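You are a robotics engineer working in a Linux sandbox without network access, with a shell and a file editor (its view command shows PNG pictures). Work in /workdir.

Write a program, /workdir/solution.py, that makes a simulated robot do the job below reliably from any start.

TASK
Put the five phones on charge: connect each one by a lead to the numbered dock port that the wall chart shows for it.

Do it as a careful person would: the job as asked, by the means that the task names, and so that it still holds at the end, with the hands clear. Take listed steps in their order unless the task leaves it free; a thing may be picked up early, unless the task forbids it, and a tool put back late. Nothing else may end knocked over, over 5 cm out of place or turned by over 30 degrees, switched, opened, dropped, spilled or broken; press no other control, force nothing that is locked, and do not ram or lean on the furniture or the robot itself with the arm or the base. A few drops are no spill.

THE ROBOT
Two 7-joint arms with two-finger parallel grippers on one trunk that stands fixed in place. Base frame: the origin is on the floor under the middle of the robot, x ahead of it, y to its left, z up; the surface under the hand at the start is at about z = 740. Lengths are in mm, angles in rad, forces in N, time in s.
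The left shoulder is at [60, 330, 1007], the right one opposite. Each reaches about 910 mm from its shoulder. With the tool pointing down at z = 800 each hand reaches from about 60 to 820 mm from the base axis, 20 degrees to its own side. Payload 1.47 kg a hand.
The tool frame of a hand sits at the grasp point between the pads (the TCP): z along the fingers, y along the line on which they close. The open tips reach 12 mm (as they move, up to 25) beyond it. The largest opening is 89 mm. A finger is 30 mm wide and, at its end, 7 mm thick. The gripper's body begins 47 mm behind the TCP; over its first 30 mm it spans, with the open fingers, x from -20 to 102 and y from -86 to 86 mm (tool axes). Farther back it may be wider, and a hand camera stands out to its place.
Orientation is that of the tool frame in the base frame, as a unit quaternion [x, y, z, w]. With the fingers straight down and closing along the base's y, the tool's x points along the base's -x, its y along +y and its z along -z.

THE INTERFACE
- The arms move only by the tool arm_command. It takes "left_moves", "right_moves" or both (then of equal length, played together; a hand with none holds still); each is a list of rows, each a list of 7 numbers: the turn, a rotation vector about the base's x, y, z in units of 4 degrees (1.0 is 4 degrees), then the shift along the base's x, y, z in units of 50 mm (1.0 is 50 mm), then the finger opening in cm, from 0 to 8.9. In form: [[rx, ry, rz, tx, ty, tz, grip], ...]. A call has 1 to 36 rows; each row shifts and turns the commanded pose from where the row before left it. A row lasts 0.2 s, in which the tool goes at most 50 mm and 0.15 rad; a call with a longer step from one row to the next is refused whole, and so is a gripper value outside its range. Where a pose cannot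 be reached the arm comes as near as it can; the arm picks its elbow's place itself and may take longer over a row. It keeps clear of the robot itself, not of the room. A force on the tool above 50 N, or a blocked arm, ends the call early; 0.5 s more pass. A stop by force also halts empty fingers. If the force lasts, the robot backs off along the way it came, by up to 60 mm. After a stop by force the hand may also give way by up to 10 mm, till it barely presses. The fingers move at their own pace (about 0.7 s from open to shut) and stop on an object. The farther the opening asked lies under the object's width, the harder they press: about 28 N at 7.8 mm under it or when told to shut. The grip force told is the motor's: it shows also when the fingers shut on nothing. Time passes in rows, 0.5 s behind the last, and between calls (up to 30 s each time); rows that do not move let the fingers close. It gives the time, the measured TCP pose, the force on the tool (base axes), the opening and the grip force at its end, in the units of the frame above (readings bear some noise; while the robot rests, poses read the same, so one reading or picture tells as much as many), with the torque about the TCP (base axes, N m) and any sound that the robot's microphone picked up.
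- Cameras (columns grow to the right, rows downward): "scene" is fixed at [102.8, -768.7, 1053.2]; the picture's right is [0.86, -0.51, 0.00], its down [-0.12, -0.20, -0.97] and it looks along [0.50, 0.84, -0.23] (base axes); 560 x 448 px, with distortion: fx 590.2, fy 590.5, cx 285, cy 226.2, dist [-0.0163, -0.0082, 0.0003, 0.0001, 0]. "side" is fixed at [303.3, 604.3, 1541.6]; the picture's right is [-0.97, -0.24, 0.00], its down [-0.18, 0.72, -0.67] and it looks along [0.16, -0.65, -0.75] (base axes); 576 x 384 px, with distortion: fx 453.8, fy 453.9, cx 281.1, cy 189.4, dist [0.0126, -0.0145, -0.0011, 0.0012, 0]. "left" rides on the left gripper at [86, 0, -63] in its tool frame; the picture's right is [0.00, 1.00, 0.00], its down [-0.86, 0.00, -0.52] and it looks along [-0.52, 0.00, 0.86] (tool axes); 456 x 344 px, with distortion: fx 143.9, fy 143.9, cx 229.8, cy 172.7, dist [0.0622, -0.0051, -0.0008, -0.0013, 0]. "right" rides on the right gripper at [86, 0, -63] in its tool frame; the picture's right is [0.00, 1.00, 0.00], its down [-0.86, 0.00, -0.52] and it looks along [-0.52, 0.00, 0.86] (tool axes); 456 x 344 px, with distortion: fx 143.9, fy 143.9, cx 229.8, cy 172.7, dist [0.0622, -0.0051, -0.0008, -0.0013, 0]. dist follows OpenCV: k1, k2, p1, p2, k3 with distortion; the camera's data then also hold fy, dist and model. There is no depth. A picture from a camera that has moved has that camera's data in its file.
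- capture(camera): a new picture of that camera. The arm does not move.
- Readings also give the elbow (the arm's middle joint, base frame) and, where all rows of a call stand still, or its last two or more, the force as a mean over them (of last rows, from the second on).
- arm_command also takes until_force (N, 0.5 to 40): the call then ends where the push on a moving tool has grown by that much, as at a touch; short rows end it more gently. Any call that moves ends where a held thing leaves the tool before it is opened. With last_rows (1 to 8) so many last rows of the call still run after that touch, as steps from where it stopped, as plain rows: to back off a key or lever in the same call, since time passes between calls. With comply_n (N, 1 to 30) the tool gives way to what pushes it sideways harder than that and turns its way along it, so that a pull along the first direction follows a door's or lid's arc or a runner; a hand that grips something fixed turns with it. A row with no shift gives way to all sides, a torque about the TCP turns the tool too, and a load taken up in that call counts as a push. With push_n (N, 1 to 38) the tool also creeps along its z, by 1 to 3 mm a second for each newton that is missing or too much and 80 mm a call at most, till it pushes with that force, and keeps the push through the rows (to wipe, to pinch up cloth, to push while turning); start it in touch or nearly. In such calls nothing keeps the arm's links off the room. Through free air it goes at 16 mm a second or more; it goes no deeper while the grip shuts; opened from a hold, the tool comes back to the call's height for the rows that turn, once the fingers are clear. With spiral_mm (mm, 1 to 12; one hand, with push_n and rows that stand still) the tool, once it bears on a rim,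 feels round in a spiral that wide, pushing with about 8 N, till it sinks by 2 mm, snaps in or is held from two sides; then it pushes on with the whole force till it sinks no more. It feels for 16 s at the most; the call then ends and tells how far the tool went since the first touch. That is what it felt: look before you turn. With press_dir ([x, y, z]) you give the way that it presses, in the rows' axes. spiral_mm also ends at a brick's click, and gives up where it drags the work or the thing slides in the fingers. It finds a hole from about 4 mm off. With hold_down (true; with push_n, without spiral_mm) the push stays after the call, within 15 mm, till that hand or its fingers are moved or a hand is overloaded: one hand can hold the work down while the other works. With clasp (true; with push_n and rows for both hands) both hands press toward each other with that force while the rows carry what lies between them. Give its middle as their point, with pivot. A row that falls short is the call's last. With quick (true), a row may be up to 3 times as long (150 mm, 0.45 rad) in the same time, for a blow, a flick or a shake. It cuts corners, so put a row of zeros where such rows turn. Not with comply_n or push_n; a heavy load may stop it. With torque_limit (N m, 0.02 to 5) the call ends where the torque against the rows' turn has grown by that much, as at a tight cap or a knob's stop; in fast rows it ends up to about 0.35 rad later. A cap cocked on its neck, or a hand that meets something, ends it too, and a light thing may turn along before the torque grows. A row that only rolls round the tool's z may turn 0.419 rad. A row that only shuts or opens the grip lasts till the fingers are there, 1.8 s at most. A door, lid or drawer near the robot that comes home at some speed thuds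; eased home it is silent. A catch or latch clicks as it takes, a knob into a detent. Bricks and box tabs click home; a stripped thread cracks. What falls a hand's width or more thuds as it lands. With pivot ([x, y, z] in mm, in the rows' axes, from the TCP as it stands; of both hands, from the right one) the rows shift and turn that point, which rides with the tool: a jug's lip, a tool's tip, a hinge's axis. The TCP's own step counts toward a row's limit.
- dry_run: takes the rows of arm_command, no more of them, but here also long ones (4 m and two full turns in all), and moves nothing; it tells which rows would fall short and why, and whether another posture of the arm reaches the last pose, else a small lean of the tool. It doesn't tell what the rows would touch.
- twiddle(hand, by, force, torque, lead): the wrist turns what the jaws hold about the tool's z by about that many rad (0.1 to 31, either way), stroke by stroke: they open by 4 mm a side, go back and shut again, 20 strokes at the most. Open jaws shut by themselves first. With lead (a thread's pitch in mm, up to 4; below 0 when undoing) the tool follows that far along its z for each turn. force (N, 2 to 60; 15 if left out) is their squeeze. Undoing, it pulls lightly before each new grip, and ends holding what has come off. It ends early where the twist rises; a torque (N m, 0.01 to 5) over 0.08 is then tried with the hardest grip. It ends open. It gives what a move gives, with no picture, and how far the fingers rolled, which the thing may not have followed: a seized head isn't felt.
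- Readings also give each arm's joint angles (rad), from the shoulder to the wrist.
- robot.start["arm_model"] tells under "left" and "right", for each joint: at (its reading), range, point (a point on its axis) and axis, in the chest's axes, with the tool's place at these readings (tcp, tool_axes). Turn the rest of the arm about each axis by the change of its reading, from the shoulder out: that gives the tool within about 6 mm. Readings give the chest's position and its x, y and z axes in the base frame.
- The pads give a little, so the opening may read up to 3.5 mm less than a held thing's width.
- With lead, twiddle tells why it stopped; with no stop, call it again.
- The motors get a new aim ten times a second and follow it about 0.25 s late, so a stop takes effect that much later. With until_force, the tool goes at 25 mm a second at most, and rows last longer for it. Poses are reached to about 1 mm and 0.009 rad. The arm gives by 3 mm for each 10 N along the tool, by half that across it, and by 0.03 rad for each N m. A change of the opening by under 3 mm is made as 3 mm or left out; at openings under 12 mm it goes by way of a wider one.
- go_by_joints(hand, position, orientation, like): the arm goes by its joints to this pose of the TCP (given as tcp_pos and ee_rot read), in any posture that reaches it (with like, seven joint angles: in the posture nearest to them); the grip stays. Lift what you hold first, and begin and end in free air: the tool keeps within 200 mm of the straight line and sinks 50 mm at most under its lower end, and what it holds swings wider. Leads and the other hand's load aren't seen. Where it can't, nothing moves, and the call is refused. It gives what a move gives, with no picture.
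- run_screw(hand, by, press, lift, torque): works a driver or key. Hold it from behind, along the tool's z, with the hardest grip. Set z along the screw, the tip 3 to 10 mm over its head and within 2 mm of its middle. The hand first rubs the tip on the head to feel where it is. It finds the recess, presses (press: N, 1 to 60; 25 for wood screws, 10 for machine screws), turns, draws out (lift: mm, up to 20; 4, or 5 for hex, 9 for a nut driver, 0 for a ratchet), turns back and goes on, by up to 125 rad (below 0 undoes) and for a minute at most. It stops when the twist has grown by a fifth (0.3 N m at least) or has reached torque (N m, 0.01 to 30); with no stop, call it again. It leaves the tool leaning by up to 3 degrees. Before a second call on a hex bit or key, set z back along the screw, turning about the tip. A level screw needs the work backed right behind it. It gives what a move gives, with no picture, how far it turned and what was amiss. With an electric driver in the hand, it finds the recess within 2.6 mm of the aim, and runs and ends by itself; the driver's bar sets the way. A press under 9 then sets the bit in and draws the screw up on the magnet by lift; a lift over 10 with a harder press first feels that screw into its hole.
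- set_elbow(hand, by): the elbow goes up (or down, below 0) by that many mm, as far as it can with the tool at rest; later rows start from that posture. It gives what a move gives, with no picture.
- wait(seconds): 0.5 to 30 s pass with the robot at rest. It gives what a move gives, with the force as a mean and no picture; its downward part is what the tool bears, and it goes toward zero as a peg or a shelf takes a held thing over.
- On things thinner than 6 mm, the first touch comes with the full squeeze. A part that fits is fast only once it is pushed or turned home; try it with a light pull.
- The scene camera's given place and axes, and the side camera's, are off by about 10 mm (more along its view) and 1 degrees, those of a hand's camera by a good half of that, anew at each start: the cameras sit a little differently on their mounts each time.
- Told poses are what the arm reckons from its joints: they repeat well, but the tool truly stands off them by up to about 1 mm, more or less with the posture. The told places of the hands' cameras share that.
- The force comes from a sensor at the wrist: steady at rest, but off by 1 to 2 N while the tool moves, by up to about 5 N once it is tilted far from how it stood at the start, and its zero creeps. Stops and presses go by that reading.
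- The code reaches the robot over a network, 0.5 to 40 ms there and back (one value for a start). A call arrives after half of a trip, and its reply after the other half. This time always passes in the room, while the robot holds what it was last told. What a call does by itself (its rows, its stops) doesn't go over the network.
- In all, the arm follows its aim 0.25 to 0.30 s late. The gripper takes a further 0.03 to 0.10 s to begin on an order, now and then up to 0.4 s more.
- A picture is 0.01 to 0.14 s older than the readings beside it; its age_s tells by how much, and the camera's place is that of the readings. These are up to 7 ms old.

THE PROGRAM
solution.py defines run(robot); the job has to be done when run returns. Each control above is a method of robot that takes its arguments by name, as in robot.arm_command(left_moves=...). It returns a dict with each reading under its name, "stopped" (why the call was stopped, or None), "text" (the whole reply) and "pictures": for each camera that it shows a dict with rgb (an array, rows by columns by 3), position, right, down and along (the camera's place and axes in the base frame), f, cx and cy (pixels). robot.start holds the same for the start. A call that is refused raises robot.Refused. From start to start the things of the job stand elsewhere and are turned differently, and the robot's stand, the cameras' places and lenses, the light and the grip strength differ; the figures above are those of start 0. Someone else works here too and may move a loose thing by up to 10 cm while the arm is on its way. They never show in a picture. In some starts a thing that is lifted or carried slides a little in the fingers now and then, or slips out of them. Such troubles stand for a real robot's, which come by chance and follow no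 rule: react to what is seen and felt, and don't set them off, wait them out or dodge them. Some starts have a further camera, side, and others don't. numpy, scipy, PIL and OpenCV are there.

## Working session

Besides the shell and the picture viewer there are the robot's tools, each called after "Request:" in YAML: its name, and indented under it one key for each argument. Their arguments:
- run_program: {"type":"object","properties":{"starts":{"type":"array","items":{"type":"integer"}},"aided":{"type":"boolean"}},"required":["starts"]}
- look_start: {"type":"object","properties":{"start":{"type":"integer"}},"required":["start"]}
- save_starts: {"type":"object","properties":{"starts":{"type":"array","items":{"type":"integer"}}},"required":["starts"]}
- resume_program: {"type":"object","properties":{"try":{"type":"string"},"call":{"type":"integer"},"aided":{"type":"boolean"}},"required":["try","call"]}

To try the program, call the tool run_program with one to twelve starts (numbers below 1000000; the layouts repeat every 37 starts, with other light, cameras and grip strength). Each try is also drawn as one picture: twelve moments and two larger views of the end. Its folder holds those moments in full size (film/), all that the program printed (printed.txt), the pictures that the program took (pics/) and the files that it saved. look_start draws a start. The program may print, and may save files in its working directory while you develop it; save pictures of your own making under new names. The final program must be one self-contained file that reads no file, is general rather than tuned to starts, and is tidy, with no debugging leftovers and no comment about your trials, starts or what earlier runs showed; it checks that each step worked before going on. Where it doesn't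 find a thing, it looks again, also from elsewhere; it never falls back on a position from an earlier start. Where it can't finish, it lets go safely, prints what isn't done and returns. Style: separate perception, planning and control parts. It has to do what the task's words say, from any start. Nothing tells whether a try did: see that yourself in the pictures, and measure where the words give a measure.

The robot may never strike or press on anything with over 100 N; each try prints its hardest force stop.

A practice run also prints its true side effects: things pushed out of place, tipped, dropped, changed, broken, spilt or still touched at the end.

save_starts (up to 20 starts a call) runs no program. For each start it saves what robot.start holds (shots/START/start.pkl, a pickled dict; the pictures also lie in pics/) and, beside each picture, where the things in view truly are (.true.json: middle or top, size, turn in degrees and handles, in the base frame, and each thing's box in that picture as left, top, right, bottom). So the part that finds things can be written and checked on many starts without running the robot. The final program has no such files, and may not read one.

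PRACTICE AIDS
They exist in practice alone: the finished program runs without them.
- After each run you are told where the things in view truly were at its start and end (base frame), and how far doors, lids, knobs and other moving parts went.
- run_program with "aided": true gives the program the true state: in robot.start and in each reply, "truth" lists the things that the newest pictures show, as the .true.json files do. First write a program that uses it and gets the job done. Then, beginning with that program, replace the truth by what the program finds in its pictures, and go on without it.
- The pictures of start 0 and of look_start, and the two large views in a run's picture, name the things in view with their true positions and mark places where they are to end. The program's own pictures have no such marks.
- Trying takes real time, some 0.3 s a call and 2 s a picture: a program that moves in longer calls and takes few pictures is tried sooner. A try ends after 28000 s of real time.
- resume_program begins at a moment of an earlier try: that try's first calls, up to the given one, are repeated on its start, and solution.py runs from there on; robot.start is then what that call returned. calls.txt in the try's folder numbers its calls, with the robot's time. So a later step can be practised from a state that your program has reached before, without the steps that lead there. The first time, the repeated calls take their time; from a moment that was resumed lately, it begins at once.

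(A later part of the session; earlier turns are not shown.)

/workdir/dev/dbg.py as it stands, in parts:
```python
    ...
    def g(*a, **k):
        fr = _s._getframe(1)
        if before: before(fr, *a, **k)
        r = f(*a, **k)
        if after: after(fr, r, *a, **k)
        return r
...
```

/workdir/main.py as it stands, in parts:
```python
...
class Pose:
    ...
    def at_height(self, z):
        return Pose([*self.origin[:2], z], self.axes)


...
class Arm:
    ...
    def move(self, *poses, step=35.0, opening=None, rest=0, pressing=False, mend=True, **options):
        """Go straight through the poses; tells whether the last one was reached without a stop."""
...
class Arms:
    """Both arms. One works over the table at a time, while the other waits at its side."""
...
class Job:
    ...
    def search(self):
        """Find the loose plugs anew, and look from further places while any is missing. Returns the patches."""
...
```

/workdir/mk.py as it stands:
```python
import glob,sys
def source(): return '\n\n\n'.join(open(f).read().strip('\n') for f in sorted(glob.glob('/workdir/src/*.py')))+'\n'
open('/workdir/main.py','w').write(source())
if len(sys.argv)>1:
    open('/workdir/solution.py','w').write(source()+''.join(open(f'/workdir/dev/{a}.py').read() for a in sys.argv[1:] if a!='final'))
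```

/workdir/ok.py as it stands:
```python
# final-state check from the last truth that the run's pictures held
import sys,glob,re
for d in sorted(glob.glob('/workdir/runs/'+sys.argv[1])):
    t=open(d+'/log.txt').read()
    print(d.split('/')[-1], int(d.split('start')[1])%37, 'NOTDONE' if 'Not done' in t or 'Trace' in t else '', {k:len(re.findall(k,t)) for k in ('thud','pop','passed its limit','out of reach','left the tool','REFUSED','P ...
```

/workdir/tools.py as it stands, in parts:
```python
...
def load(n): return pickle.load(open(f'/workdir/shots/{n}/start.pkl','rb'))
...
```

```bash
cd /workdir && python ok.py '042*' && python sm.py '042*' | cut -c1-240
```

```text
042_start320 24  {}
042_start321 25  {}
042_start322 26 NOTDONE {'pop': 2, 'passed its limit': 2, 'PRESS': 2, 'PUSH ': 2}
042_start323 27  {'out of reach': 1}
042_start324 28  {}
042_start325 29  {}
042_start326 30  {}
042_start327 31  {}
042_start328 32  {'PRESS': 3}
042_start329 33  {'out of reach': 1}
042_start330 34  {}
042_start331 35  {}
== 042_start320
S16
TANGLE pu/pi:228,277
 puw[-98 4]#24 pus#25 grw#26 grr#27 piw#28
piS [-72 52] #29 I [-102 27] 15 0.88 RELAY to [-72 52] rest -0.3 w 12.4 run [42 -0]
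 blw[-125 208]#30 whs#31 bls#32 S33
TANGLE pi/bl:202,230 pi/bl:160,274
 grR#41 puS#42
puW #43 #44 I [-80 13] 17 0.78 GRIP rest -0.3 w 16.0 SEATED (0, 0) [7.8 -0.3 -0]
 grW#45 piS#46 blS#47 piW#48
blW #49 #50 I [-91 249] 48 0.87 GRIP rest 0.1 w 16.0 SEATED (0, 0) [8.2 -0.3 0.1]
 whS#51 whW#52
REAL 1050 cpu 47
== 042_start321
S16
TANGLE bl/pu:262,208 bl/pu:298,172
puS [-98 42] #24 I [-107 10] -29 0.83 RELAY to [-128 42] rest 0.2 w 12.2 run [-46 -0]
 grw#25 grr#26 puw#27 blw[-125 208]#28 piw#29 bls#30 pus#31 pis#32 S33
TANGLE bl/pu:236,212 bl/pu:290,156
 grR#41 piS#42 piW#43 grW#44 puS#45 blS#46 puW#47
blW #48 #49 I [-81 251] 23 0.88 GRIP rest -0.1 w 15.8 c 2 SEATED (0, 1.4) [8.4 -0.2 0.3]
 whS#50 whW#51
REAL 1073 cpu 45
== 042_start322
S16
TANGLE pu/bl:144,78 pu/bl:218,269 pu/bl:338,368 pi/gr:221,147
 whw#24 whs#25 puw[-125 208]#26 pus#27 blw#28 bls#29 piw#30 pis#31 S32
TANGLE bl/pu:86,346 bl/pu:199,186
 grR#40 piS#41 piW#42
grW #43 I [-113 -88.9] 32 0.73 RELAY to [-62 -120] rest -0.2 w 5.5 run [-92 -15] !!#275 stopped in row 7 (left hand): the force !!#276 stopped in row 3 (left hand): the force !!#277 heard: pop, pop S44 PRESS piW False PRESS piS False S55
piS #59 I [-149 105] 124 0.83 err [0 0] 173 [738.0, 763.0] RELAY to [-72 -80] rest 0.1 w 12.9 run [36 -0]
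piS #60 #61 I [-93 -62] 121 0.82 err [0 0] -180 [738.0, 753.0] RELAY to [-125 -64] CORD [-53 -57] rest 0.2 w 2.2 S62
piW [-72 0] #66 I [-152 -218] -68 0.67 [738.0, 756.0] RELAY to [-112 0] rest -0.1 w 14.4
piW [-72 0] #67 I [-110 2] -15 0.6 err [-0 0.5] 26 [737.0, 765.0] RELAY to [-72 0] rest -0.2 w 8.9 run [6] S68
 piS#72
piW #73 #74 I [-61 19] -41 0.73 err [-0 0] -179 [737.0, 762.0] RELAY to [-126 12] CORD [-121 13] rest -0.1 w 3.0 S75
grW #79 I [-31 -119] 3 0.81 RELAY to [-72 -104] CORD [-68 -121] rest -0.3 w 3.0 S80
 grW#84 bls#85
blS [-72 52] #86 I [-71 59] 6 0.79
blS [-72 52] #87 I [-72 59.6] 7 0.79
piW #88 I [-119 32] 16 0.74 err [0 0] -179 [737.0, 762.0] GRIP rest 0.0 w 15.9 run [-18 0] PUSH jammed (1.4, 0.7) [10.1 -0 3] S89
 blS#93 puS#94
blW #95 #96 I [-43 105] 15 0.8 GRIP rest -0.1 w 15.9 SEATED (0, 0) [7.7 0.2 0]
 whS#97 whW#98
puW #99 I [-100 234] 16 0.83 RELAY to [-125 228] rest -0.1 w 15.9 run [-12 -0]
puW #100 #101 I [-115 239] 21 0.79 GRIP rest 0.0 w 15.9 SEATED (0, 0) [8.1 -0.2 0.4]
piW #102 I [-132 -6.4] 43 EDGE 0.83 err [-0 1] 90 [740.0, 756.0] RELAY to [-145 -4] rest 3.5 w 9.2
piW #103 #104 I [-135 -9] 13 EDGE 0.83 err [-1 0] 147 [737.0, 765.0] RELAY to [-165 -16] rest 0.3 w 8.9 c 1
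piW #105 #106 I [-149 -6] 32 EDGE 0.85 err [0 0] -179 [740.0, 756.0] RELAY to [-165 -16] rest -0.1 w 9.2 run [-12 -0]
piW #107 #108 I [-146 -23] 19 EDGE 0.85 err [-0 0] -180 [740.0, 756.0] RELAY to [-165 36] rest 0.3 w 9.2 c 11
piW #109 #110 I [-146 35] 77 EDGE 0.79 err [-0 -0] 136 [737.0, 765.0] RELAY to [-165 44] rest 3.3 w 5.9 c 85 run [-29 7] S111
piW #115 I [-135 54] 38 0.79 err [-1 0] 164 [739.0, 772.0] GRIP rest 0.0 w 6.7 c 1 run [-37.3 10.2] S116
piW #120 I [-118 49] 25 0.52 err [-0 0] 170 [737.0, 771.0] RELAY to [-145 1.1] rest 0.2 w 5.5 c 61 run [-50 10] S121
piW #125 I [-100 56] 19 0.58 err [0 1] 176 [737.0, 770.0] RELAY to [-135 8] CORD [-154 41] rest 0.0 w 3.0 c 25 S126
piW #130 I [-137 25] 36 0.77 err [-1 1] 162 [736.0, 770.0] GRIP rest 0.2 w 8.9 c 8 run [-12 0] S131
piW #135 I [-135 39] 31 0.69 err [0 0] 163 [736.0, 770.0] GRIP rest -0.2 w 15.9 c 3 run [-18 0] PUSH jammed (0, 0) [1.6 1.5 1.1] S136
piW #140 #141 I [-55 -93] 116 EDGE 0.93 err [2 0] 85 [750.0, 779.0] RELAY to [-122 -29.5] CORD [-84 -148] rest 3.7 w 2.2 c 48 S142
piW #146 I [-137 -45] 26 0.74 err [0 0] -18 [736.0, 765.0] GRIP rest 0.1 w 8.9 c 7 run [-24 -0] S147
Stopped: GiveUp('dev abort') Not seen to be home: whS. Not seen to be home: whW. Not seen to be home: blS. Not seen to be home: blW. Not seen to be home: puS. Not seen to be home: puW. Not seen to be home: piS. Not done: piW. Not seen to be
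REAL 2892 cpu 109
== 042_start323
S16
TANGLE wh/bl:248,135 bl/wh:102,282 gr/pi:116,196
grW [-72 -138.3] #24 I [-152 -154] 10 0.87 RELAY to [-62 -158.3] rest -0.2 w 16.1 run [-32 -0]
 whw#25 whs#26
blW [-125 208] #27 #28 I [-122 230] 29 0.96 [740.0, 750.0] RELAY to [-115 200] rest -0.2 w 16.1 c 12 run [-51 -1]
 bls#29 puw#30 pus#31 piw[-125 0]#32 pis#33
grW [-72 -104] #34 #35 I [-92 -145] -23 0.87 RELAY to [-72 -104] rest 0.0 w 16.1
 grr#36 S37 whs#41 S42
TANGLE wh/bl:242,134 bl/wh:91,288 gr/pi:200,181 gr/pi:114,330
TANGLE comb blW/whS whS/blW
blW [-55 187.6] #50 I [-112 203.7] 0 0.86 [740.0, 750.0] RELAY to [-55 195.6] rest -0.1 w 16.1
 whs[-115 225.6]#51
blW [-55 269.2] #52 #53 I [-77 194.3] -2 0.84 RELAY to [-55 269.2] rest -0.2 w 16.1 SWAPPED
 whs[-55 191.6]#54 blw[-115 221.6]#55
whS [-55 269.2] #56 I [-58 192] 3 0.95 RELAY to [-65 269.2] rest -0.1 w 12.3 SWAPPED
whW [-72 328] #57 I [-105 302] 18 0.97 RELAY to [-72 328] rest 0.1 w 16.1 !!#348 left hand out of reach, approached as fa
blW [-125 208] #58 I [-114 223] -3 0.84 RELAY to [-125 204] rest 0.0 w 16.1 run [24 -0] S59
TANGLE gr/pi:200,183 gr/pi:114,330
 grR#67 piS#68
grW #69 I [-60 -96] 3 0.85 GRIP rest -0.1 w 16.1 SEATED (0, 1.4) [9.7 0 1.9]
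piW #70 #71 I [-103 30] 39 0.92 RELAY to [-125 0] rest -0.2 w 16.1 run [-18]
piW #72 #73 I [-87 37] 10 0.92 GRIP rest 0.1 w 16.1 run [-86.5 -10.7] SEATED (0, 0) [8 0.1 0.3]
 puS#74 blS#75
puW #76 I [-66 107] 5 0.85
 blw[-125 208]#77 puW#78
blW #79 #80 I [-97 241] 44 0.9 GRIP rest 0.2 w 16.1 run [-18 0] SEATED (0, 0) [8.5 0.2 -0.1]
 whS#81 whW#82
REAL 1611 cpu 84
== 042_start324
S16
TANGLE bl/wh:146,147 wh/bl:210,280 bl/wh:336,279 bl/wh:61,358 gr/pi:194,254 pi/gr:288,160
 piw[-108 -21]#24 pis#25 grw#26 grr#27 whw#28 whs#29 puw[-62 96]#30
puS [-72 52] #31 I [-77 6] -10 0.76 RELAY to [-72 52] rest 1.4 w 12.4 c 1 run [12 -0]
 blw[-115 204]#32 bls#33
piW [-72 0] #34 #35 I [-119 -18] 30 0.83 RELAY to [-72 0] rest -0.1 w 16.0 S36
TANGLE bl/wh:121,156 wh/bl:230,280 bl/wh:318,270 bl/wh:54,342 gr/pi:182,245 pi/gr:316,114
TANGLE comb blW/whS blW/whW blS/whS whW/blS
blW [-55 187.6] #44 I [-94 199] -28 0.79 [740.0, 750.0] RELAY to [-55 195.6] rest 0.1 w 16.0
 whs[-115 233.6]#45
blW [-55 269.2] #46 #47 I [-87 190.3] 2 0.79 RELAY to [-45 277.2] rest 0.2 w 16.0 SWAPPED
blW [-55 260.4] #48 I [-45 275] 7 0.85 [740.0, 750.0] RELAY to [-45 264.4] rest 0.0 w 16.0
whW [-110 286.4] #49 I [-120 282] 43 0.89 RELAY to [-115 290.4] FLIP rest 0.2 w 16.0 run [12]
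blW [-55 322.8] #50 I [-50 263] 4 0.89 RELAY to [-65 326.8] rest 0.0 w 16.0 SWAPPED
 bls[-55 140.4]#51 whs[-105 190.4]#52
blS [-55 202.8] #53 #54 I [-67 141] -11 0.81 RELAY to [-55 222.8] rest -0.2 w 12.4 SWAPPED
whW [-55 296.4] #55 #56 I [-123 280] 31 0.89 RELAY to [-45 284.4] rest 0.0 w 16.0 run [-59 1]
 bls[-115 246.4]#57
whW [-55 214.8] #58 #59 I [-63 280.8] 5 0.9 RELAY to [-45 198.8] rest -0.1 w 16.0 SWAPPED
 bls#60 whs#61 whw[-125 208]#62 S63
TANGLE gr/pi:182,244 pi/gr:317,112
TANGLE comb piS/grW grW/piS
 pis[-55 -40.4]#71 grw[-105 -98.4]#72
piS [-55 -98.8] #73 I [-61 -45] 20 0.8 RELAY to [-55 -122.8] rest -0.2 w 12.8 SWAPPED
 grw[-55 -40.4]#74 pis[-105 -78.4]#75
grW [-55 -98.8] #76 I [-56 -40] 8 0.71 RELAY to [-65 -110.8] rest 0.1 w 16.0 SWAPPED
 pis#77 S78
TANGLE gr/pi:220,249 gr/pi:166,298
 grR#86 piS#87
piW [-125 0] #88 #89 I [-72 4.3] 7 0.79 RELAY to [-125 0] rest -0.1 w 16.0
 grW#90
piW #91 #92 I [-102 40] 8 0.87 GRIP rest 0.0 w 6.0 run [-90.1 -12] S93
piW #97 I [-56 21] -8 0.75 RELAY to [-82 24] CORD [-93 26] rest 0.1 w 2.8 S98
 piW#102 puS#103 whS#104 puW#105
whW #106 #107 I [-76 250] 25 0.89 RELAY to [-135 216] rest -0.1 w 16.0 run [-12 -0]
whW #108 #109 I [-125 223] 40 0.84 GRIP rest 0.1 w 16.0 SEATED (0, 0) [7.4 0.9 0.7]
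 blS#110
blW #111 #112 I [-73 325] 13 0.85 GRIP rest 0.1 w 16.0 SEATED (0, 0) [6.9 0.5 -0.2]
REAL 2005 cpu 113
== 042_start325
S16
TANGLE pi/gr:276,266 pi/gr:364,116
 whw#24 whs#25 grr[-108 -163]#26 pis[-62 -58]#27 grw#28 puw[-62 87.6]#29 pus#30 piw#31 blw[-125 208]#32 bls#33 puw#34 S35 grr#39 S40
TANGLE
 grR#48 piS#49 piW#50 grW#51 puS#52 blS#53
puW #54 I [-64 108] 4 0.82
 blw[-125 208]#55 puW#56
blW #57 #58 I [-85 252] 32 0.86 GRIP rest -0.1 w 16.0 run [-12 -0] SEATED (0, 0) [8.6 0.1 0.1]
 whS#59 whW#60
REAL 1177 cpu 58
== 042_start326
S16
TANGLE
 whw#24 whs#25 puw[-62 81.3]#26 pus#27 piw#28 pis#29 grw#30 grr#31 blw[-125 208]#32 bls#33 puw#34 S35
TANGLE
 grR#43 piS#44 piW#45 grW#46 puS#47 blS#48 puW#49 blW#50 whS#51 whW#52
REAL 1052 cpu 49
== 042_start327
S16
TANGLE pi/pu:134,220
piW [-72 -16] #24 I [-121 20] -3 0.85 RELAY to [-72 -24] rest -0.1 w 16.1 c 1 run [-79 2]
 whw#25 whs#26 grw#27 grr#28 puw[-62 82.3]#29 pus#30 blw[-125 208]#31 bls#32 puw#33 pis#34 piw#35 S36
TANGLE
 grR#44 piS#45 piW#46 grW#47 puS#48 blS#49 puW#50
blW #51 #52 I [-101 241] 41 0.9 GRIP rest 0.4 w 16.1 SEATED (0, 0) [8.1 -0.2 -0.1]
 whS#53 whW#54
REAL 1146 cpu 53
== 042_start328
S16
TANGLE pi/pu:164,127 pi/pu:286,128 pi/pu:360,340 pi/pu:85,348 gr/pu:238,239 gr/pu:178,292?
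whW [-125 -94.7] #24 INSPECT False [-229.9 -230.7] -94 0.8 err [-544.7 151.7] 77 S25
 blw#29 bls#30 puw[-125 208]#31 pus#32
piW [-72 104] #33 I [-92 -42] -41 0.81 err [1 -1] -180 RELAY to [-72 104] rest 0.0 w 16.0 c 1 run [12 -0]
piS [-72 52] #34 #35 I [-125 -16] -64 0.84 err [0 -0] -180 RELAY to [-72 52] rest 0.0 w 12.4
grW [-72 -105.8] #36 I [-74 -174] -37 0.73 err [-0 -3] 0 RELAY to [-72 -105.8] rest 0.4 w 16.0
whW [-72 0] #37 INSPECT False [-231.1 -246.1] 84 0.84 err [563.1 -132.4] -99 S38
grR [-72 -156] #42 I [-104 -219] -38 0.6 err [-0 -3] 1 RELAY to [-72 -156] rest 0.3 w 8.8
whW [-72 0] #43 INSPECT False [-229.5 -35.2] -90 0.96 err [-335.3 188.9] 75 S44
whS [-72 -52] #48 I [-57 250] -13 0.89 RELAY to [-72 -52] rest 4.4 w 18.4 c 11 S49
 whs#53
whW [-72 0] #54 #55 I [-48 288] 47 0.89 RELAY to [-72 0] rest 0.0 w 16.0 run [12 -0]
 bls[-62 276]#56 blw#57
puW [-98 208] #58 I [-95 192] 26 0.89 RELAY to [-88 188] rest -0.5 w 16.0 run [24 -0]
 bls#59 puw[-88 196]#60
puW [-98 208] #61 I [-85 195] 14 0.86 S62
whS [-72 -52] #66 INSPECT False [-231.7 -21.2] 92 1.0 err [12.3 -132.3] -131 S67
 whs#71 S72 blw#76 S77 bls#81 S82 blw#86 S87
TANGLE wh/bl:197,253? bl/wh:235,216 wh/pu:134,381 wh/pu:188,94 wh/pu:254,147 wh/pu:310,316 wh/pi:58,428 wh/pi:106,46 wh/pi:312,328 wh/pi:312,116 pu/pi:226,196 pu/pi:226,250 pi/pu:122,311 pi/pu:324,312
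 grR#95 whS#96
whW #97 #98 I [-28 -1] -95 0.93 RELAY to [-62 16] CORD [-36 81] rest 0.1 w 2.9 S99
 whW#103
grW #104 I [-60 -99] 0 0.78 err [-1 -2.8] 0 GRIP rest -0.1 w 16.0 SEATED (0, 0) [6.9 0.7 0.3]
piS #105 I [-149 -27] -73 0.76 err [1 -1] -180 RELAY to [-165 -35.8] rest 2.5 w 12.4 c 49
piS #106 I [-160 -37] -57 0.84 err [0 -0] 179 GRIP rest 0.0 w 12.4 run [-18 0] SEATED (0, 0) [5.3 -1 0.6]
puW [-125 208] #107 #108 I [-79 163] 29 0.9 RELAY to [-115 160] rest 0.2 w 16.0 run [48 -0]
puS #109 #110 #111 I [-97 132] 77 0.88 GRIP rest 0.1 w 12.4 SEATED (0, 0) [7.1 -1.6 -0.6]
piW #112 #113 I [-28 130] 51 0.89 err [-0 -0.9] -179 RELAY to [-62 92] CORD [-51 101] rest 0.2 w 2.9 S114
piW #118 I [-41 112] 44 0.88 err [0 -0] -180 GRIP rest 0.0 w 16.0 SEATED (-1.4, 0.7) [9 -1.6 -0.5]
puW #119 I [-104 175] 13 0.82 GRIP rest 0.1 w 16.0 run [-12 0] SEATED (0, 0) [6.4 -2.2 0.5]
blS #120 I [-191 136] 115 0.95 [739.0, 753.0] RELAY to [-72 276] rest -0.4 w 12.4 run [24]
blS #121 #122 I [-86 249] 65 0.88 [739.0, 754.0] GRIP rest -0.1 w 12.4 SEATED (0, 0) [9.8 -0.9 -0.4]
blW #123 #124 I [-162 111] 101 0.73 [740.0, 750.0] RELAY to [-72 328] rest -0.4 w 16.0 run [24]
blW #125 #126 I [-136 182.6] 53 0.9 [740.0, 751.0] GRIP rest -0.2 w 16.4 SEATED (0, 0) [10 -1 0] PRESS blS True (np.float64(-0.7), 8.0) PRESS whS True (np.float64(1.7), -8.0) PRESS whW True (np.float64(1.8), -6.0)
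REAL 2639 cpu 140
== 042_start329
S16
TANGLE
 puw#24 pus#25 piw#26 pis#27 grw#28 grr#29 whw#30
whS [-72 276] #31 I [-120 240] -32 0.8 RELAY to [-72 276] FLIP rest 0.0 w 12.4 S32
TANGLE
 grR#40 piS#41 piW#42 grW#43 puS#44 blS#45 blw[-125 208]#46 puW#47
blW #48 #49 I [-94 252] 49 0.85 GRIP rest -0.7 w 16.0 SEATED (0, 0) [6.3 -0.1 -0.4]
 whS#50
whW !!#400 left hand out of reach, approached as fa #51 I [-69 328] -2 0.88 GRIP rest -0.2 w 16.0 SEATED (0, 0) [8.3 -0.3 0.8]
REAL 1054 cpu 43
== 042_start330
S16
TANGLE pi/pu:132,231
 piw[-62 -28]#24 grw#25 grr#26
piS [-72 -52] #27 I [-119 -35.5] 18 0.81 RELAY to [-72 -64] rest -0.2 w 12.3 run [-12 -0]
 blw[-125 208]#28 bls#29 puw#30 pus#31 whw#32 whs#33 piw#34 S35
TANGLE pi/pu:192,248 pi/pu:156,286
 grR#43 piS#44 piW#45 grW#46 puS#47 blS#48
puW #49 I [-68 105] 9 0.8
 blw[-125 208]#50 puW#51
blW #52 #53 I [-102 236] 46 0.86 GRIP rest -0.2 w 16.1 SEATED (0, 0) [6 0.1 0]
 whS#54 whW#55
REAL 1155 cpu 50
== 042_start331
S16
TANGLE
 whw#24 whs#25 puw[-108 85]#26 pus#27 piw#28 pis#29 grw#30 grr#31 blw[-125 208]#32 bls#33 puw#34 S35
TANGLE
 grR#43 piS#44 piW#45 grW#46 puS#47 blS#48 puW#49 blW#50 whS#51 whW#52
REAL 1102 cpu 49
```

```bash
cd /workdir && grep -n -B32 -A6 '#277 ' runs/042_start322/log.txt | cut -c1-250; cat > t_sh.py <<'E'
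import sys,glob,pickle,cv2,numpy as np
run=sys.argv[1]; out=sys.argv[2]; ns=[int(a) for a in sys.argv[3:]]
tiles=[]
for n in ns:
    s=pickle.load(open(glob.glob(f'runs/{run}/shot_{n:03d}_*.pkl')[0],'rb')); im=s['pic']['rgb'][...,::-1]
    c=cv2.resize(np.ascontiguousarray(im[0:220,80:380]),None,fx=1.6,fy=1.6,interpolation=cv2.INTER_CUBIC)
    cv2.putText(c,str(n),(4,18),0,0.6,(0,0,255),2); tiles.append(c)
while len(tiles)%4: tiles.append(0*tiles[0])
cv2.imwrite(out,np.vstack([np.hstack(tiles[i:i+4]) for i in range(0,len(tiles),4)]))
E
python t_sh.py 042_start322 tmp/a.png 40 41 42 43 44 45 46 47
```

```text
313-   #250 arm r t456 [471.2, -318.9, 781.5] [0.2, 0.3, 0.1] F [-9.84, -1.59, 4.18] w 15.9 q -2.3 
314-   #251 arm r t458 [472.4, -318.9, 781.8] [0.2, 0.8, 0.1] F [-13.16, -1.31, 3.61] w 15.9 q -2.3 
315-   #252 arm r t460 [476.2, -319.0, 782.0] [0.3, 0.7, 0.2] F [-12.78, -0.96, 2.96] w 15.9 q -2.3 heard: snap
316-   #253 arm r t461 [478.2, -319.1, 782.0] [0.3, 1.4, 0.1] F [-23.63, -1.36, 6.97] w 15.9 q -2.3 
317-   #254 arm r t463 [477.8, -319.1, 781.6] [0.2, 0.3, 0.2] F [-4.73, 0.06, 1.65] w 15.9 q -2.3 
318-SEATED pink lead's wide plug into port 5 (0, 0) [ 7.6 -0.3  0.2]
319-   #255 arm r t465 [477.8, -319.1, 781.6] [0.2, 0.3, 0.3] F [0.14, 0.13, 0.35] w 21.8 q -2.3 
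320-   #256 arm r t466 [478.9, -319.3, 790.9] [0.2, -0.1, 0.1] F [0.2, 0.2, 0.2] w 21.8 q -2.3 
321-   #257 arm r t468 [475.7, -319.6, 845.2] [0.2, -0.2, 0.1] F [0.1, 0.2, 0.2] w 30.0 q -2.3 
322-STATE whS -71,276,4 | whW -74,326,12 | blS -73,51,0 | blW -72,102,0 | puS -71,155,26<bl | puW -123,210,42<bl | grW -117,-97,10 WRONG(array([-111.9,  -88.7,    4.2]), 32.0)
323-TASK grey lead's wide plug into port 3 None
324-   #258 arm r t470 [423.9, -199.2, 844.5] [10.5, 12.0, 0.3] F [0.4, 0.1, 0.0] w 21.8 q -2.3 
325-   #259 shot 43 right inspect
326-INSPECT True [-113.   -88.9] 32  0.73 err [ 1.1 -0.5] 0 [740.0, 749.0]
327-   #260 arm r t472 [423.5, -199.8, 939.9] [10.4, 11.9, 0.5] F [0.5, 0.2, 0.4] w 21.8 q -2.3 
328-   #261 go_ r t474 [329.1, -500.4, 1020.0] [-29.8, 0.3, 0.1] F [0.2, 0.3, 0.1] w 21.8 q [-2.3, 1.2, 2.3, 2.3, -0.8, 1.8, -2.4] 
329-   #262 go_ l t478 [308.9, -265.8, 940.2] [62.7, -0.2, -0.1] F [0.4, 0.8, 0.3] w 18.1 q [0.6, 0.9, 1.0, 1.2, -0.7, 1.4, -0.5] 
330-   #263 arm l t480 [309.5, -265.1, 839.6] [62.7, 0.0, 0.2] F [0.1, 0.7, 0.6] w 21.8 q -0.5 
331-   #264 arm l t483 [309.5, -265.2, 771.1] [62.7, 0.0, 0.2] F [0.4, 0.7, 0.8] w 21.8 q -0.5 
332-   #265 arm l t485 [309.6, -265.2, 765.1] [62.7, 0.0, 0.2] F [0.4, 0.7, 1.0] w 21.8 q -0.5 TOUCH
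333-   #266 arm l t486 [309.7, -265.3, 766.3] [62.7, 0.0, 0.2] F [0.5, 0.6, 0.3] w 21.8 q -0.5 
334-   #267 arm l t492 [379.6, -202.2, 765.7] [31.9, 0.1, -0.2] F [0.7, 0.5, 0.6] w 21.8 q -1.1 
335-   #268 arm l t493 [379.4, -202.3, 765.8] [31.9, 0.1, -0.2] F [0.66, 0.63, 0.57] w 5.5 q -1.1 
336-RELAY to [ -62. -120.    0.]   rest -0.2 width 5.5 crowding 0 run [-92.7 -15.9]
337-   #269 arm l t496 [428.8, -231.4, 765.7] [0.1, 0.2, -0.1] F [0.2, 1.2, 0.7] w 5.5 q -1.7 
338-   #270 arm l t497 [429.3, -231.2, 770.7] [0.2, 0.1, -0.1] F [0.6, 0.8, 0.4] w 5.5 q -1.7 
339-   #271 arm l t499 [429.3, -231.3, 765.5] [0.2, 0.1, -0.1] F [0.7, 1.0, 1.1] w 5.5 q -1.7 TOUCH
340-   #272 arm l t500 [429.2, -231.3, 765.5] [0.2, 0.1, -0.1] F [0.64, 1.09, 0.85] w 12.9 q -1.7 
341-   #273 arm l t501 [429.5, -231.1, 774.4] [0.2, 0.1, -0.1] F [0.6, 0.9, 0.8] w 12.9 q -1.8 
342-   #274 arm l t505 [426.3, -231.5, 845.4] [0.2, 0.1, -0.1] F [0.5, 0.7, 0.4] w 20.7 q -1.8 
343-   #275 arm l t508 [443.0, -68.5, 868.8] [-3.2, 14.9, -2.7] F [0.9, -10.4, -3.8] w 31.1 q -2.0 stopped in row 7 (left hand): the force on the tool passed its limit at 53 N (the readings are from after the stop); the commanded pose is now the meas
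344-   #276 arm l t510 [436.7, -84.8, 918.6] [-4.5, 15.4, -3.0] F [1.5, -11.0, -7.3] w 29.2 q -2.0 stopped in row 3 (left hand): the force on the tool passed its limit at 56 N (the readings are from after the stop); the commanded pose is now the meas
345:   #277 go_ l t511 [456.9, -35.8, 939.7] [-0.0, 14.9, -0.1] F [1.3, 0.4, 0.5] w 27.4 q [-0.1, 0.6, 1.0, 1.5, -0.3, 1.4, -2.2] heard: pop, pop
346-   #278 arm l t512 [456.9, -35.9, 874.5] [-0.0, 15.1, -0.1] F [0.9, 0.8, 1.0] w 21.1 q -2.2 
347-   #279 shot 44 left survey
348-   #280 arm l t514 [456.5, 104.2, 874.5] [-0.0, 15.1, -0.1] F [0.7, 0.7, 0.8] w 21.1 q -2.4 
349-   #281 shot 45 left survey
350-   #282 arm l t515 [456.8, 104.0, 940.1] [-0.0, 14.9, -0.1] F [1.1, 0.9, 0.8] w 21.1 q -2.5 
351-   #283 go_ l t518 [329.7, 500.5, 1020.6] [30.2, 0.0, -0.1] F [0.8, 0.7, 0.5] w 21.1 q [-2.3, 1.2, 2.3, 2.3, -0.8, 1.8, -2.3] 
```

View /workdir/tmp/a.png

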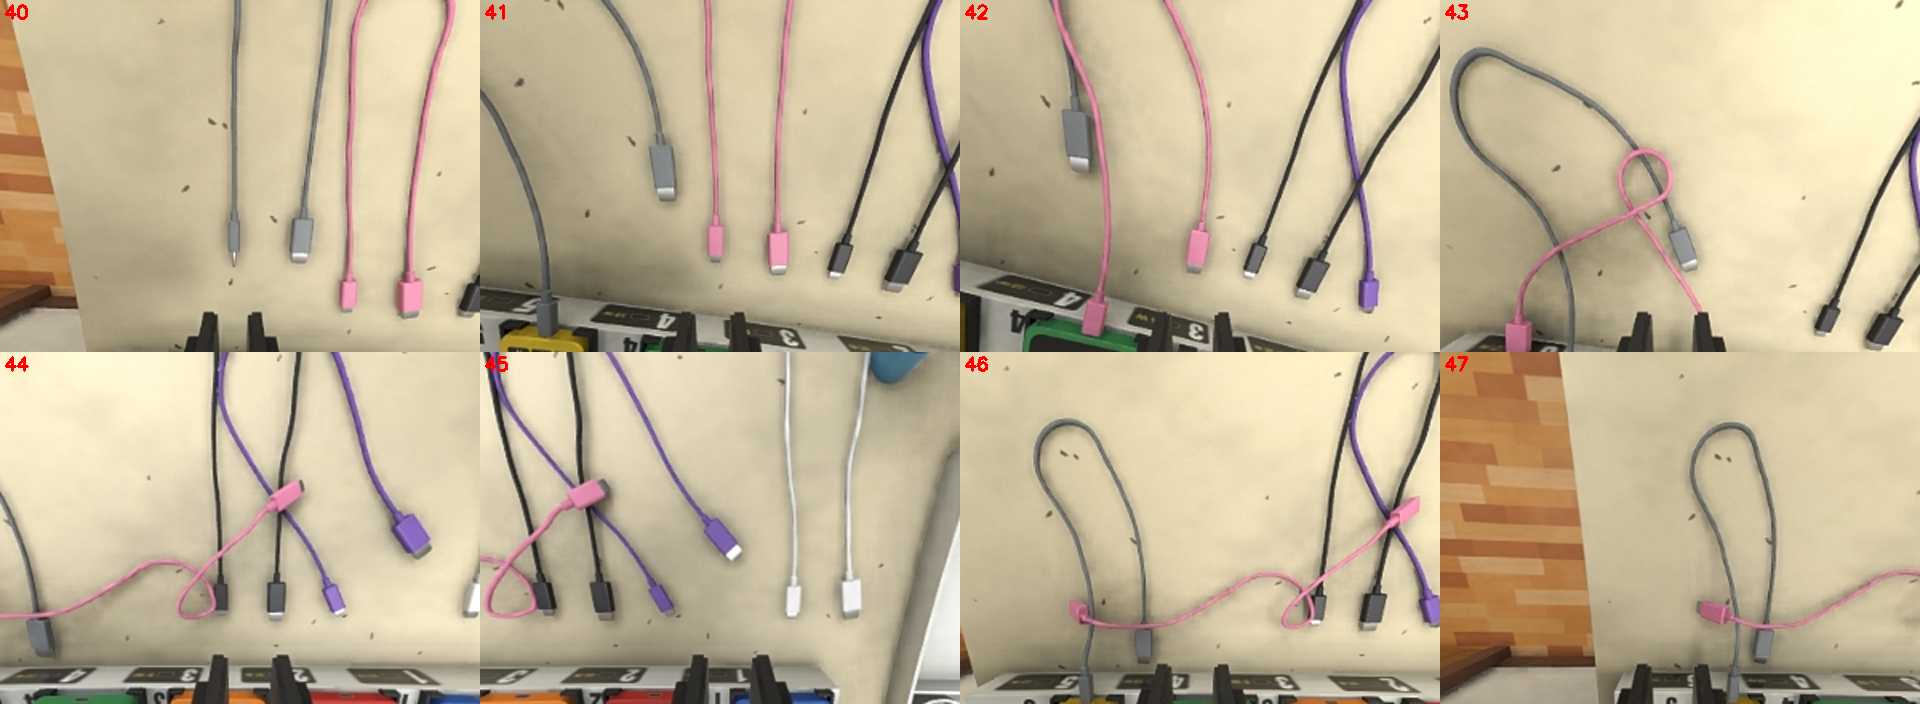

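```bash
cd /workdir && cat > dev/snag.py <<'E'

def dev_run(robot):
    import pickle, glob
    if 'arm_model' not in robot.start:
        robot.start = dict(robot.start, arm_model=pickle.load(open(sorted(glob.glob('/workdir/shots/*/start.pkl'))[0], 'rb'))['arm_model'])
    arm = Arms(robot).left
    def cap():
        for c in ('left', 'scene'): robot.capture(camera=c)
    cap()
    for z in (140, 180, 220, 260):
        print('LIFT', z, arm.move(arm.aim.at_height(z), step=5, until_force=5))
        cap()
E
python mk.py snag wrap
```

```text
(no output)
```

Request:
resume_program:
  try: "042_start322"
  call: 274
  aided: true

```text
start 322: the program ran to its end; ended at 514 s after 14 calls; force stops 0; side effects: none; picture: runs/043_start322/film.png
truly, at the start (base frame, mm): white charging lead middle [259.0, 96.0, 742.0]; wide white plug middle [372.0, 129.0, 744.0], turned -87.0 degrees; slim white plug middle [375.0, 75.0, 744.0], turned -87.0 degrees; black charging lead middle [252.0, -88.0, 742.0]; wide black plug middle [370.0, -87.0, 744.0], turned -103.0 degrees; slim black plug middle [358.0, -140.0, 744.0], turned -103.0 degrees; purple charging lead middle [333.0, -108.0, 745.0]; wide purple plug middle [437.0, -57.0, 744.0], turned -77.0 degrees; slim purple plug middle [449.0, -110.0, 744.0], turned -77.0 degrees; pink charging lead middle [327.0, -212.0, 743.0]; wide pink plug middle [439.0, -175.0, 744.0], turned -86.0 degrees; slim pink plug middle [443.0, -229.0, 744.0], turned -86.0 degrees; grey charging lead middle [265.0, -239.0, 742.0]; wide grey plug middle [379.0, -209.0, 744.0], turned -89.0 degrees; round grey plug middle [385.0, -263.0, 744.0], turned -89.0 degrees; yellow cased phone middle [560.0, -267.0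, 789.0], turned -90.0 degrees
truly, at the end (base frame, mm): white charging lead middle [312.0, 176.0, 742.0]; wide white plug middle [424.0, 215.0, 744.0], turned -79.0 degrees; slim white plug middle [427.0, 165.0, 744.0], turned -88.0 degrees; black charging lead middle [311.0, -32.0, 744.0]; wide black plug middle [426.0, -8.0, 745.0], turned -90.0 degrees; slim black plug middle [425.0, -59.0, 744.0], turned -90.0 degrees; purple charging lead middle [309.0, 6.0, 742.0]; wide purple plug middle [375.0, 99.0, 744.0], turned -47.0 degrees; slim purple plug middle [427.0, 44.0, 744.0], turned -63.0 degrees; pink charging lead middle [405.0, -238.0, 769.0]; wide pink plug middle [484.0, -319.0, 760.0], turned -90.0 degrees; slim pink plug middle [488.0, -163.0, 789.0], turned -89.0 degrees; grey charging lead middle [367.0, -276.0, 754.0]; wide grey plug middle [460.0, -230.0, 744.0], turned -88.0 degrees; round grey plug middle [491.0, -267.0, 789.0], turned -90.0 degrees; yellow cased phone middle [561.0, -267.0, 789.0], turned -90.0 degrees
```

```bash
cd /workdir && cat runs/043_start322/log.txt | cut -c1-200; python - <<'E'
import glob,pickle,cv2,numpy as np
T=[]
for c in('left','scene'):
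    r=[]
    for f in sorted(glob.glob(f'runs/043_start322/shot_*_{c}_*.pkl')):
        im=pickle.load(open(f,'rb'))['pic']['rgb'][...,::-1]
        r.append(cv2.resize(np.ascontiguousarray(im),(400,310)))
    T.append(np.hstack(r))
cv2.imwrite('tmp/a.png',np.vstack(T))
E
```

```text
   #1 shot 1 left dev_run
   #2 shot 2 scene dev_run
   #3 arm l t507 [426.2, -231.3, 879.9] [0.1, 0.1, -0.1] F [0.8, 1.0, 0.5] w 20.7 q -1.8 
LIFT 140 True
   #4 shot 3 left dev_run
   #5 shot 4 scene dev_run
   #6 arm l t509 [425.8, -231.4, 919.9] [0.1, 0.1, -0.1] F [0.8, 0.9, 0.4] w 20.7 q -1.8 
LIFT 180 True
   #7 shot 5 left dev_run
   #8 shot 6 scene dev_run
   #9 arm l t512 [426.7, -231.3, 959.8] [0.1, 0.1, -0.1] F [1.2, 1.0, 0.2] w 20.7 q -1.9 
LIFT 220 True
   #10 shot 7 left dev_run
   #11 shot 8 scene dev_run
   #12 arm l t514 [425.8, -231.1, 999.9] [0.2, 0.1, -0.1] F [0.8, 0.9, 0.1] w 20.7 q -1.9 
LIFT 260 True
   #13 shot 9 left dev_run
   #14 shot 10 scene dev_run
REAL 14 cpu 1
```

View /workdir/tmp/a.png

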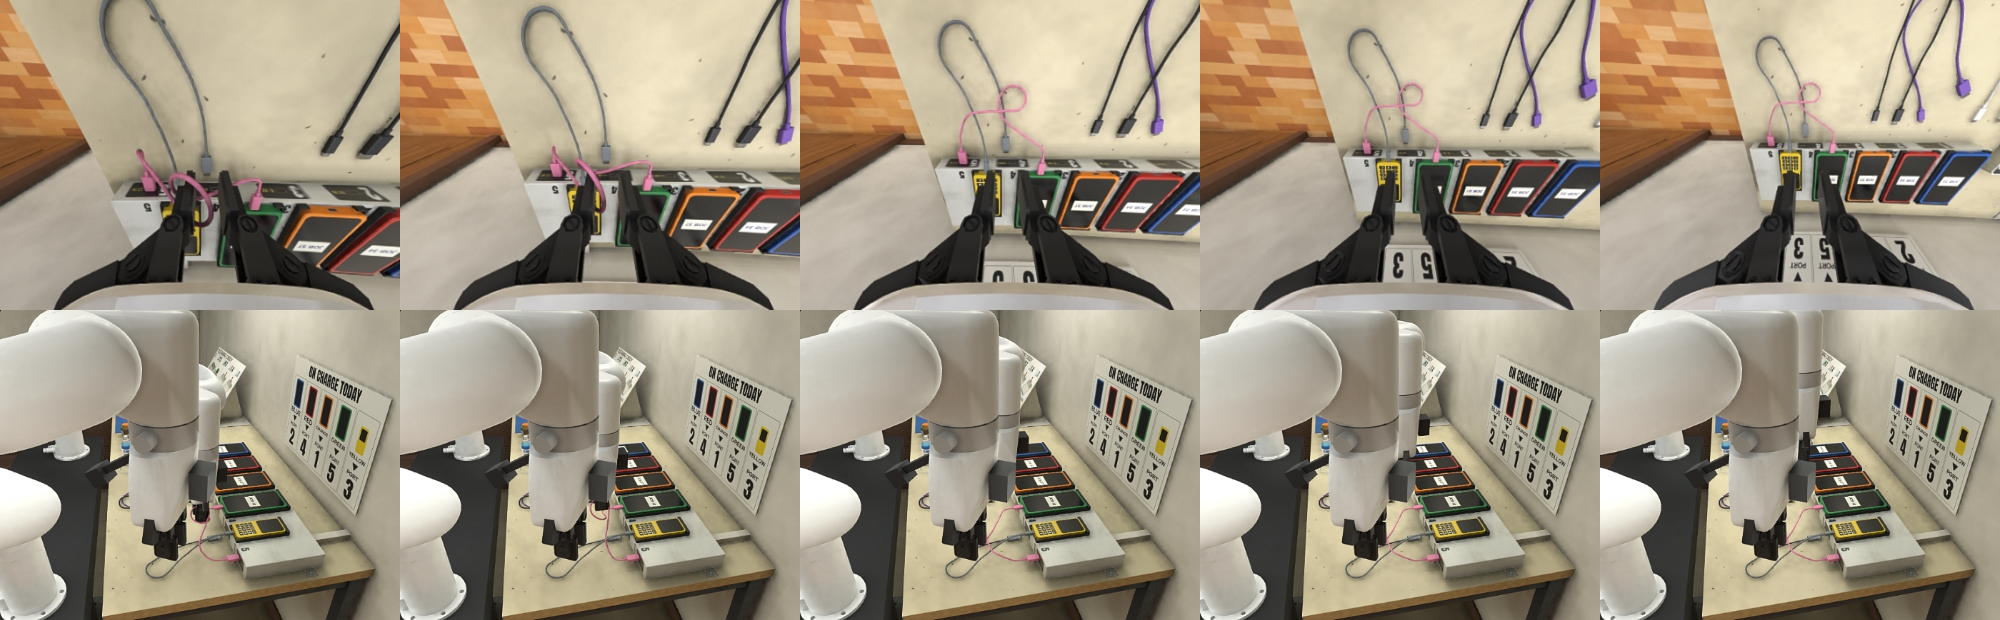

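```bash
cd /workdir && python - <<'E'
import glob,re
out=[]
for f in sorted(glob.glob('runs/02[7-9]_*/log.txt')+glob.glob('runs/042_*/log.txt')):
    L=[l for l in open(f) if not l.startswith('   ')]
    pi=False
    for i,l in enumerate(L):
        if l.startswith('SEATED') and 'port 5' in l: pi=True
        if l.startswith('SEATED') and 'port 3' in l and not pi: out.append((0,f[5:17],'grey first')); break
        if pi and l.startswith('TASK') and 'port 3' in l:
            m=re.search(r'\[\s*(\S+)\s+(\S+)\s*\]',L[i+1]); g=re.search(r'(GRIP|RELAY).*(rest.*)',L[i+2])
            out.append((float(m[1]),f[5:17],m[2],g and g[1]+' '+g[2],L[i+3][:6])); break
for o in sorted(out): print(*o)
E
python t_sh.py 042_start328 tmp/a.png 16 17 18 19 24 43 66 97
```

```text
-113.0 042_start322 -88.9 RELAY rest -0.2 width 5.5 crowding 0 run [-92.7 -15.9] JOINT 
-112.4 027_start174 -88.4 RELAY rest -0.1 width 3.3 crowding 0 run [-90.  -13.1] STATE 
-65.2 027_start182 -99.4 GRIP rest -0.0 width 16.1 crowding 1 run [0. 0.] SEATED
-64.7 028_start226 -98.6 GRIP rest 0.1 width 16.0 crowding 0 run [0. 0.] SEATED
-64.1 042_start330 -99.5 GRIP rest -0.1 width 16.1 crowding 0 run [0. 0.] SEATED
-63.5 028_start233 -100.9 GRIP rest 0.0 width 16.1 crowding 0 run [0. 0.] SEATED
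-63.4 029_start241 -98.7 GRIP rest 0.1 width 16.0 crowding 5 run [0. 0.] SEATED
-63.3 028_start225 -99.4 GRIP rest 0.0 width 16.0 crowding 3 run [0. 0.] SEATED
-62.9 027_start183 -98.6 GRIP rest -0.2 width 16.0 crowding 0 run [0. 0.] SEATED
-62.9 029_start245 -98.3 GRIP rest -0.2 width 15.9 crowding 0 run [0. 0.] SEATED
-62.8 027_start172 -98. RELAY rest -0.1 width 16.0 crowding 0 run [12.  0.] STATE 
-62.8 042_start331 -98.1 GRIP rest -0.1 width 15.9 crowding 0 run [0. 0.] SEATED
-62.6 027_start184 -98.4 GRIP rest -0.1 width 15.9 crowding 0 run [0. 0.] SEATED
-62.6 028_start227 -98.7 GRIP rest -0.0 width 16.0 crowding 0 run [0. 0.] PUSH j
-62.5 028_start231 -99.3 GRIP rest -0.2 width 16.1 crowding 0 run [0. 0.] SEATED
-62.4 029_start237 -99.7 GRIP rest 0.2 width 16.0 crowding 0 run [0. 0.] SEATED
-62.1 029_start240 -99. GRIP rest -0.1 width 16.0 crowding 0 run [0. 0.] SEATED
-62.0 027_start181 -97.2 GRIP rest 0.0 width 16.1 crowding 0 run [0. 0.] SEATED
-62.0 042_start329 -97.2 GRIP rest -0.2 width 16.0 crowding 0 run [0. 0.] SEATED
-61.8 029_start244 -97.2 GRIP rest -0.1 width 16.0 crowding 0 run [0. 0.] SEATED
-61.3 028_start230 -96.9 GRIP rest -0.1 width 16.0 crowding 0 run [0. 0.] SEATED
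-61.0 042_start320 -97.9 GRIP rest -0.2 width 16.0 crowding 0 run [0. 0.] SEATED
-60.9 042_start328 -99.9 GRIP rest -0.1 width 16.0 crowding 0 run [0. 0.] SEATED
-60.8 028_start223 -97. GRIP rest -0.1 width 16.0 crowding 0 run [0. 0.] SEATED
-60.7 042_start327 -96.5 GRIP rest 0.0 width 16.1 crowding 0 run [0. 0.] SEATED
-60.6 029_start242 -96.2 GRIP rest -0.0 width 15.8 crowding 0 run [0. 0.] SEATED
-60.5 029_start238 -99. GRIP rest 0.1 width 16.0 crowding 0 run [0. 0.] SEATED
-60.4 027_start179 -98.2 GRIP rest 0.2 width 15.9 crowding 0 run [0. 0.] SEATED
-60.3 028_start222 -97.5 GRIP rest -0.2 width 16.1 crowding 0 run [0. 0.] SEATED
-60.3 029_start247 -96.7 GRIP rest 0.0 width 15.9 crowding 0 run [0. 0.] SEATED
-60.0 028_start229 -96.8 GRIP rest 0.0 width 15.8 crowding 0 run [0. 0.] SEATED
-59.8 029_start239 -97.6 GRIP rest 0.3 width 16.1 crowding 0 run [0. 0.] SEATED
-59.8 042_start326 -96.9 GRIP rest 0.2 width 16.0 crowding 0 run [0. 0.] SEATED
-59.6 042_start321 -96.8 GRIP rest -0.1 width 15.8 crowding 0 run [0. 0.] SEATED
-59.4 029_start236 -96.1 GRIP rest -0.2 width 16.1 crowding 11 run [0. 0.] SEATED
-59.1 028_start234 -97.5 GRIP rest -0.0 width 16.1 crowding 0 run [0. 0.] SEATED
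-58.6 027_start187 -97.4 GRIP rest 0.2 width 16.1 crowding 0 run [0. 0.] SEATED
-55.0 027_start180 -94.9 RELAY rest 0.2 width 16.0 crowding 0 run [24.  0.] STATE 
-54.2 028_start235 -102.2 GRIP rest 0.1 width 15.9 crowding 0 run [0. 0.] SEATED
-53.6 029_start251 -95.8 GRIP rest 0.3 width 16.0 crowding 0 run [0. 0.] SEATED
-53.5 042_start325 -96.7 GRIP rest -0.1 width 16.0 crowding 0 run [0. 0.] SEATED
0 027_start169 grey first
0 027_start195 grey first
0 027_start213 grey first
0 028_start228 grey first
0 029_start249 grey first
0 042_start323 grey first
0 042_start324 grey first
```

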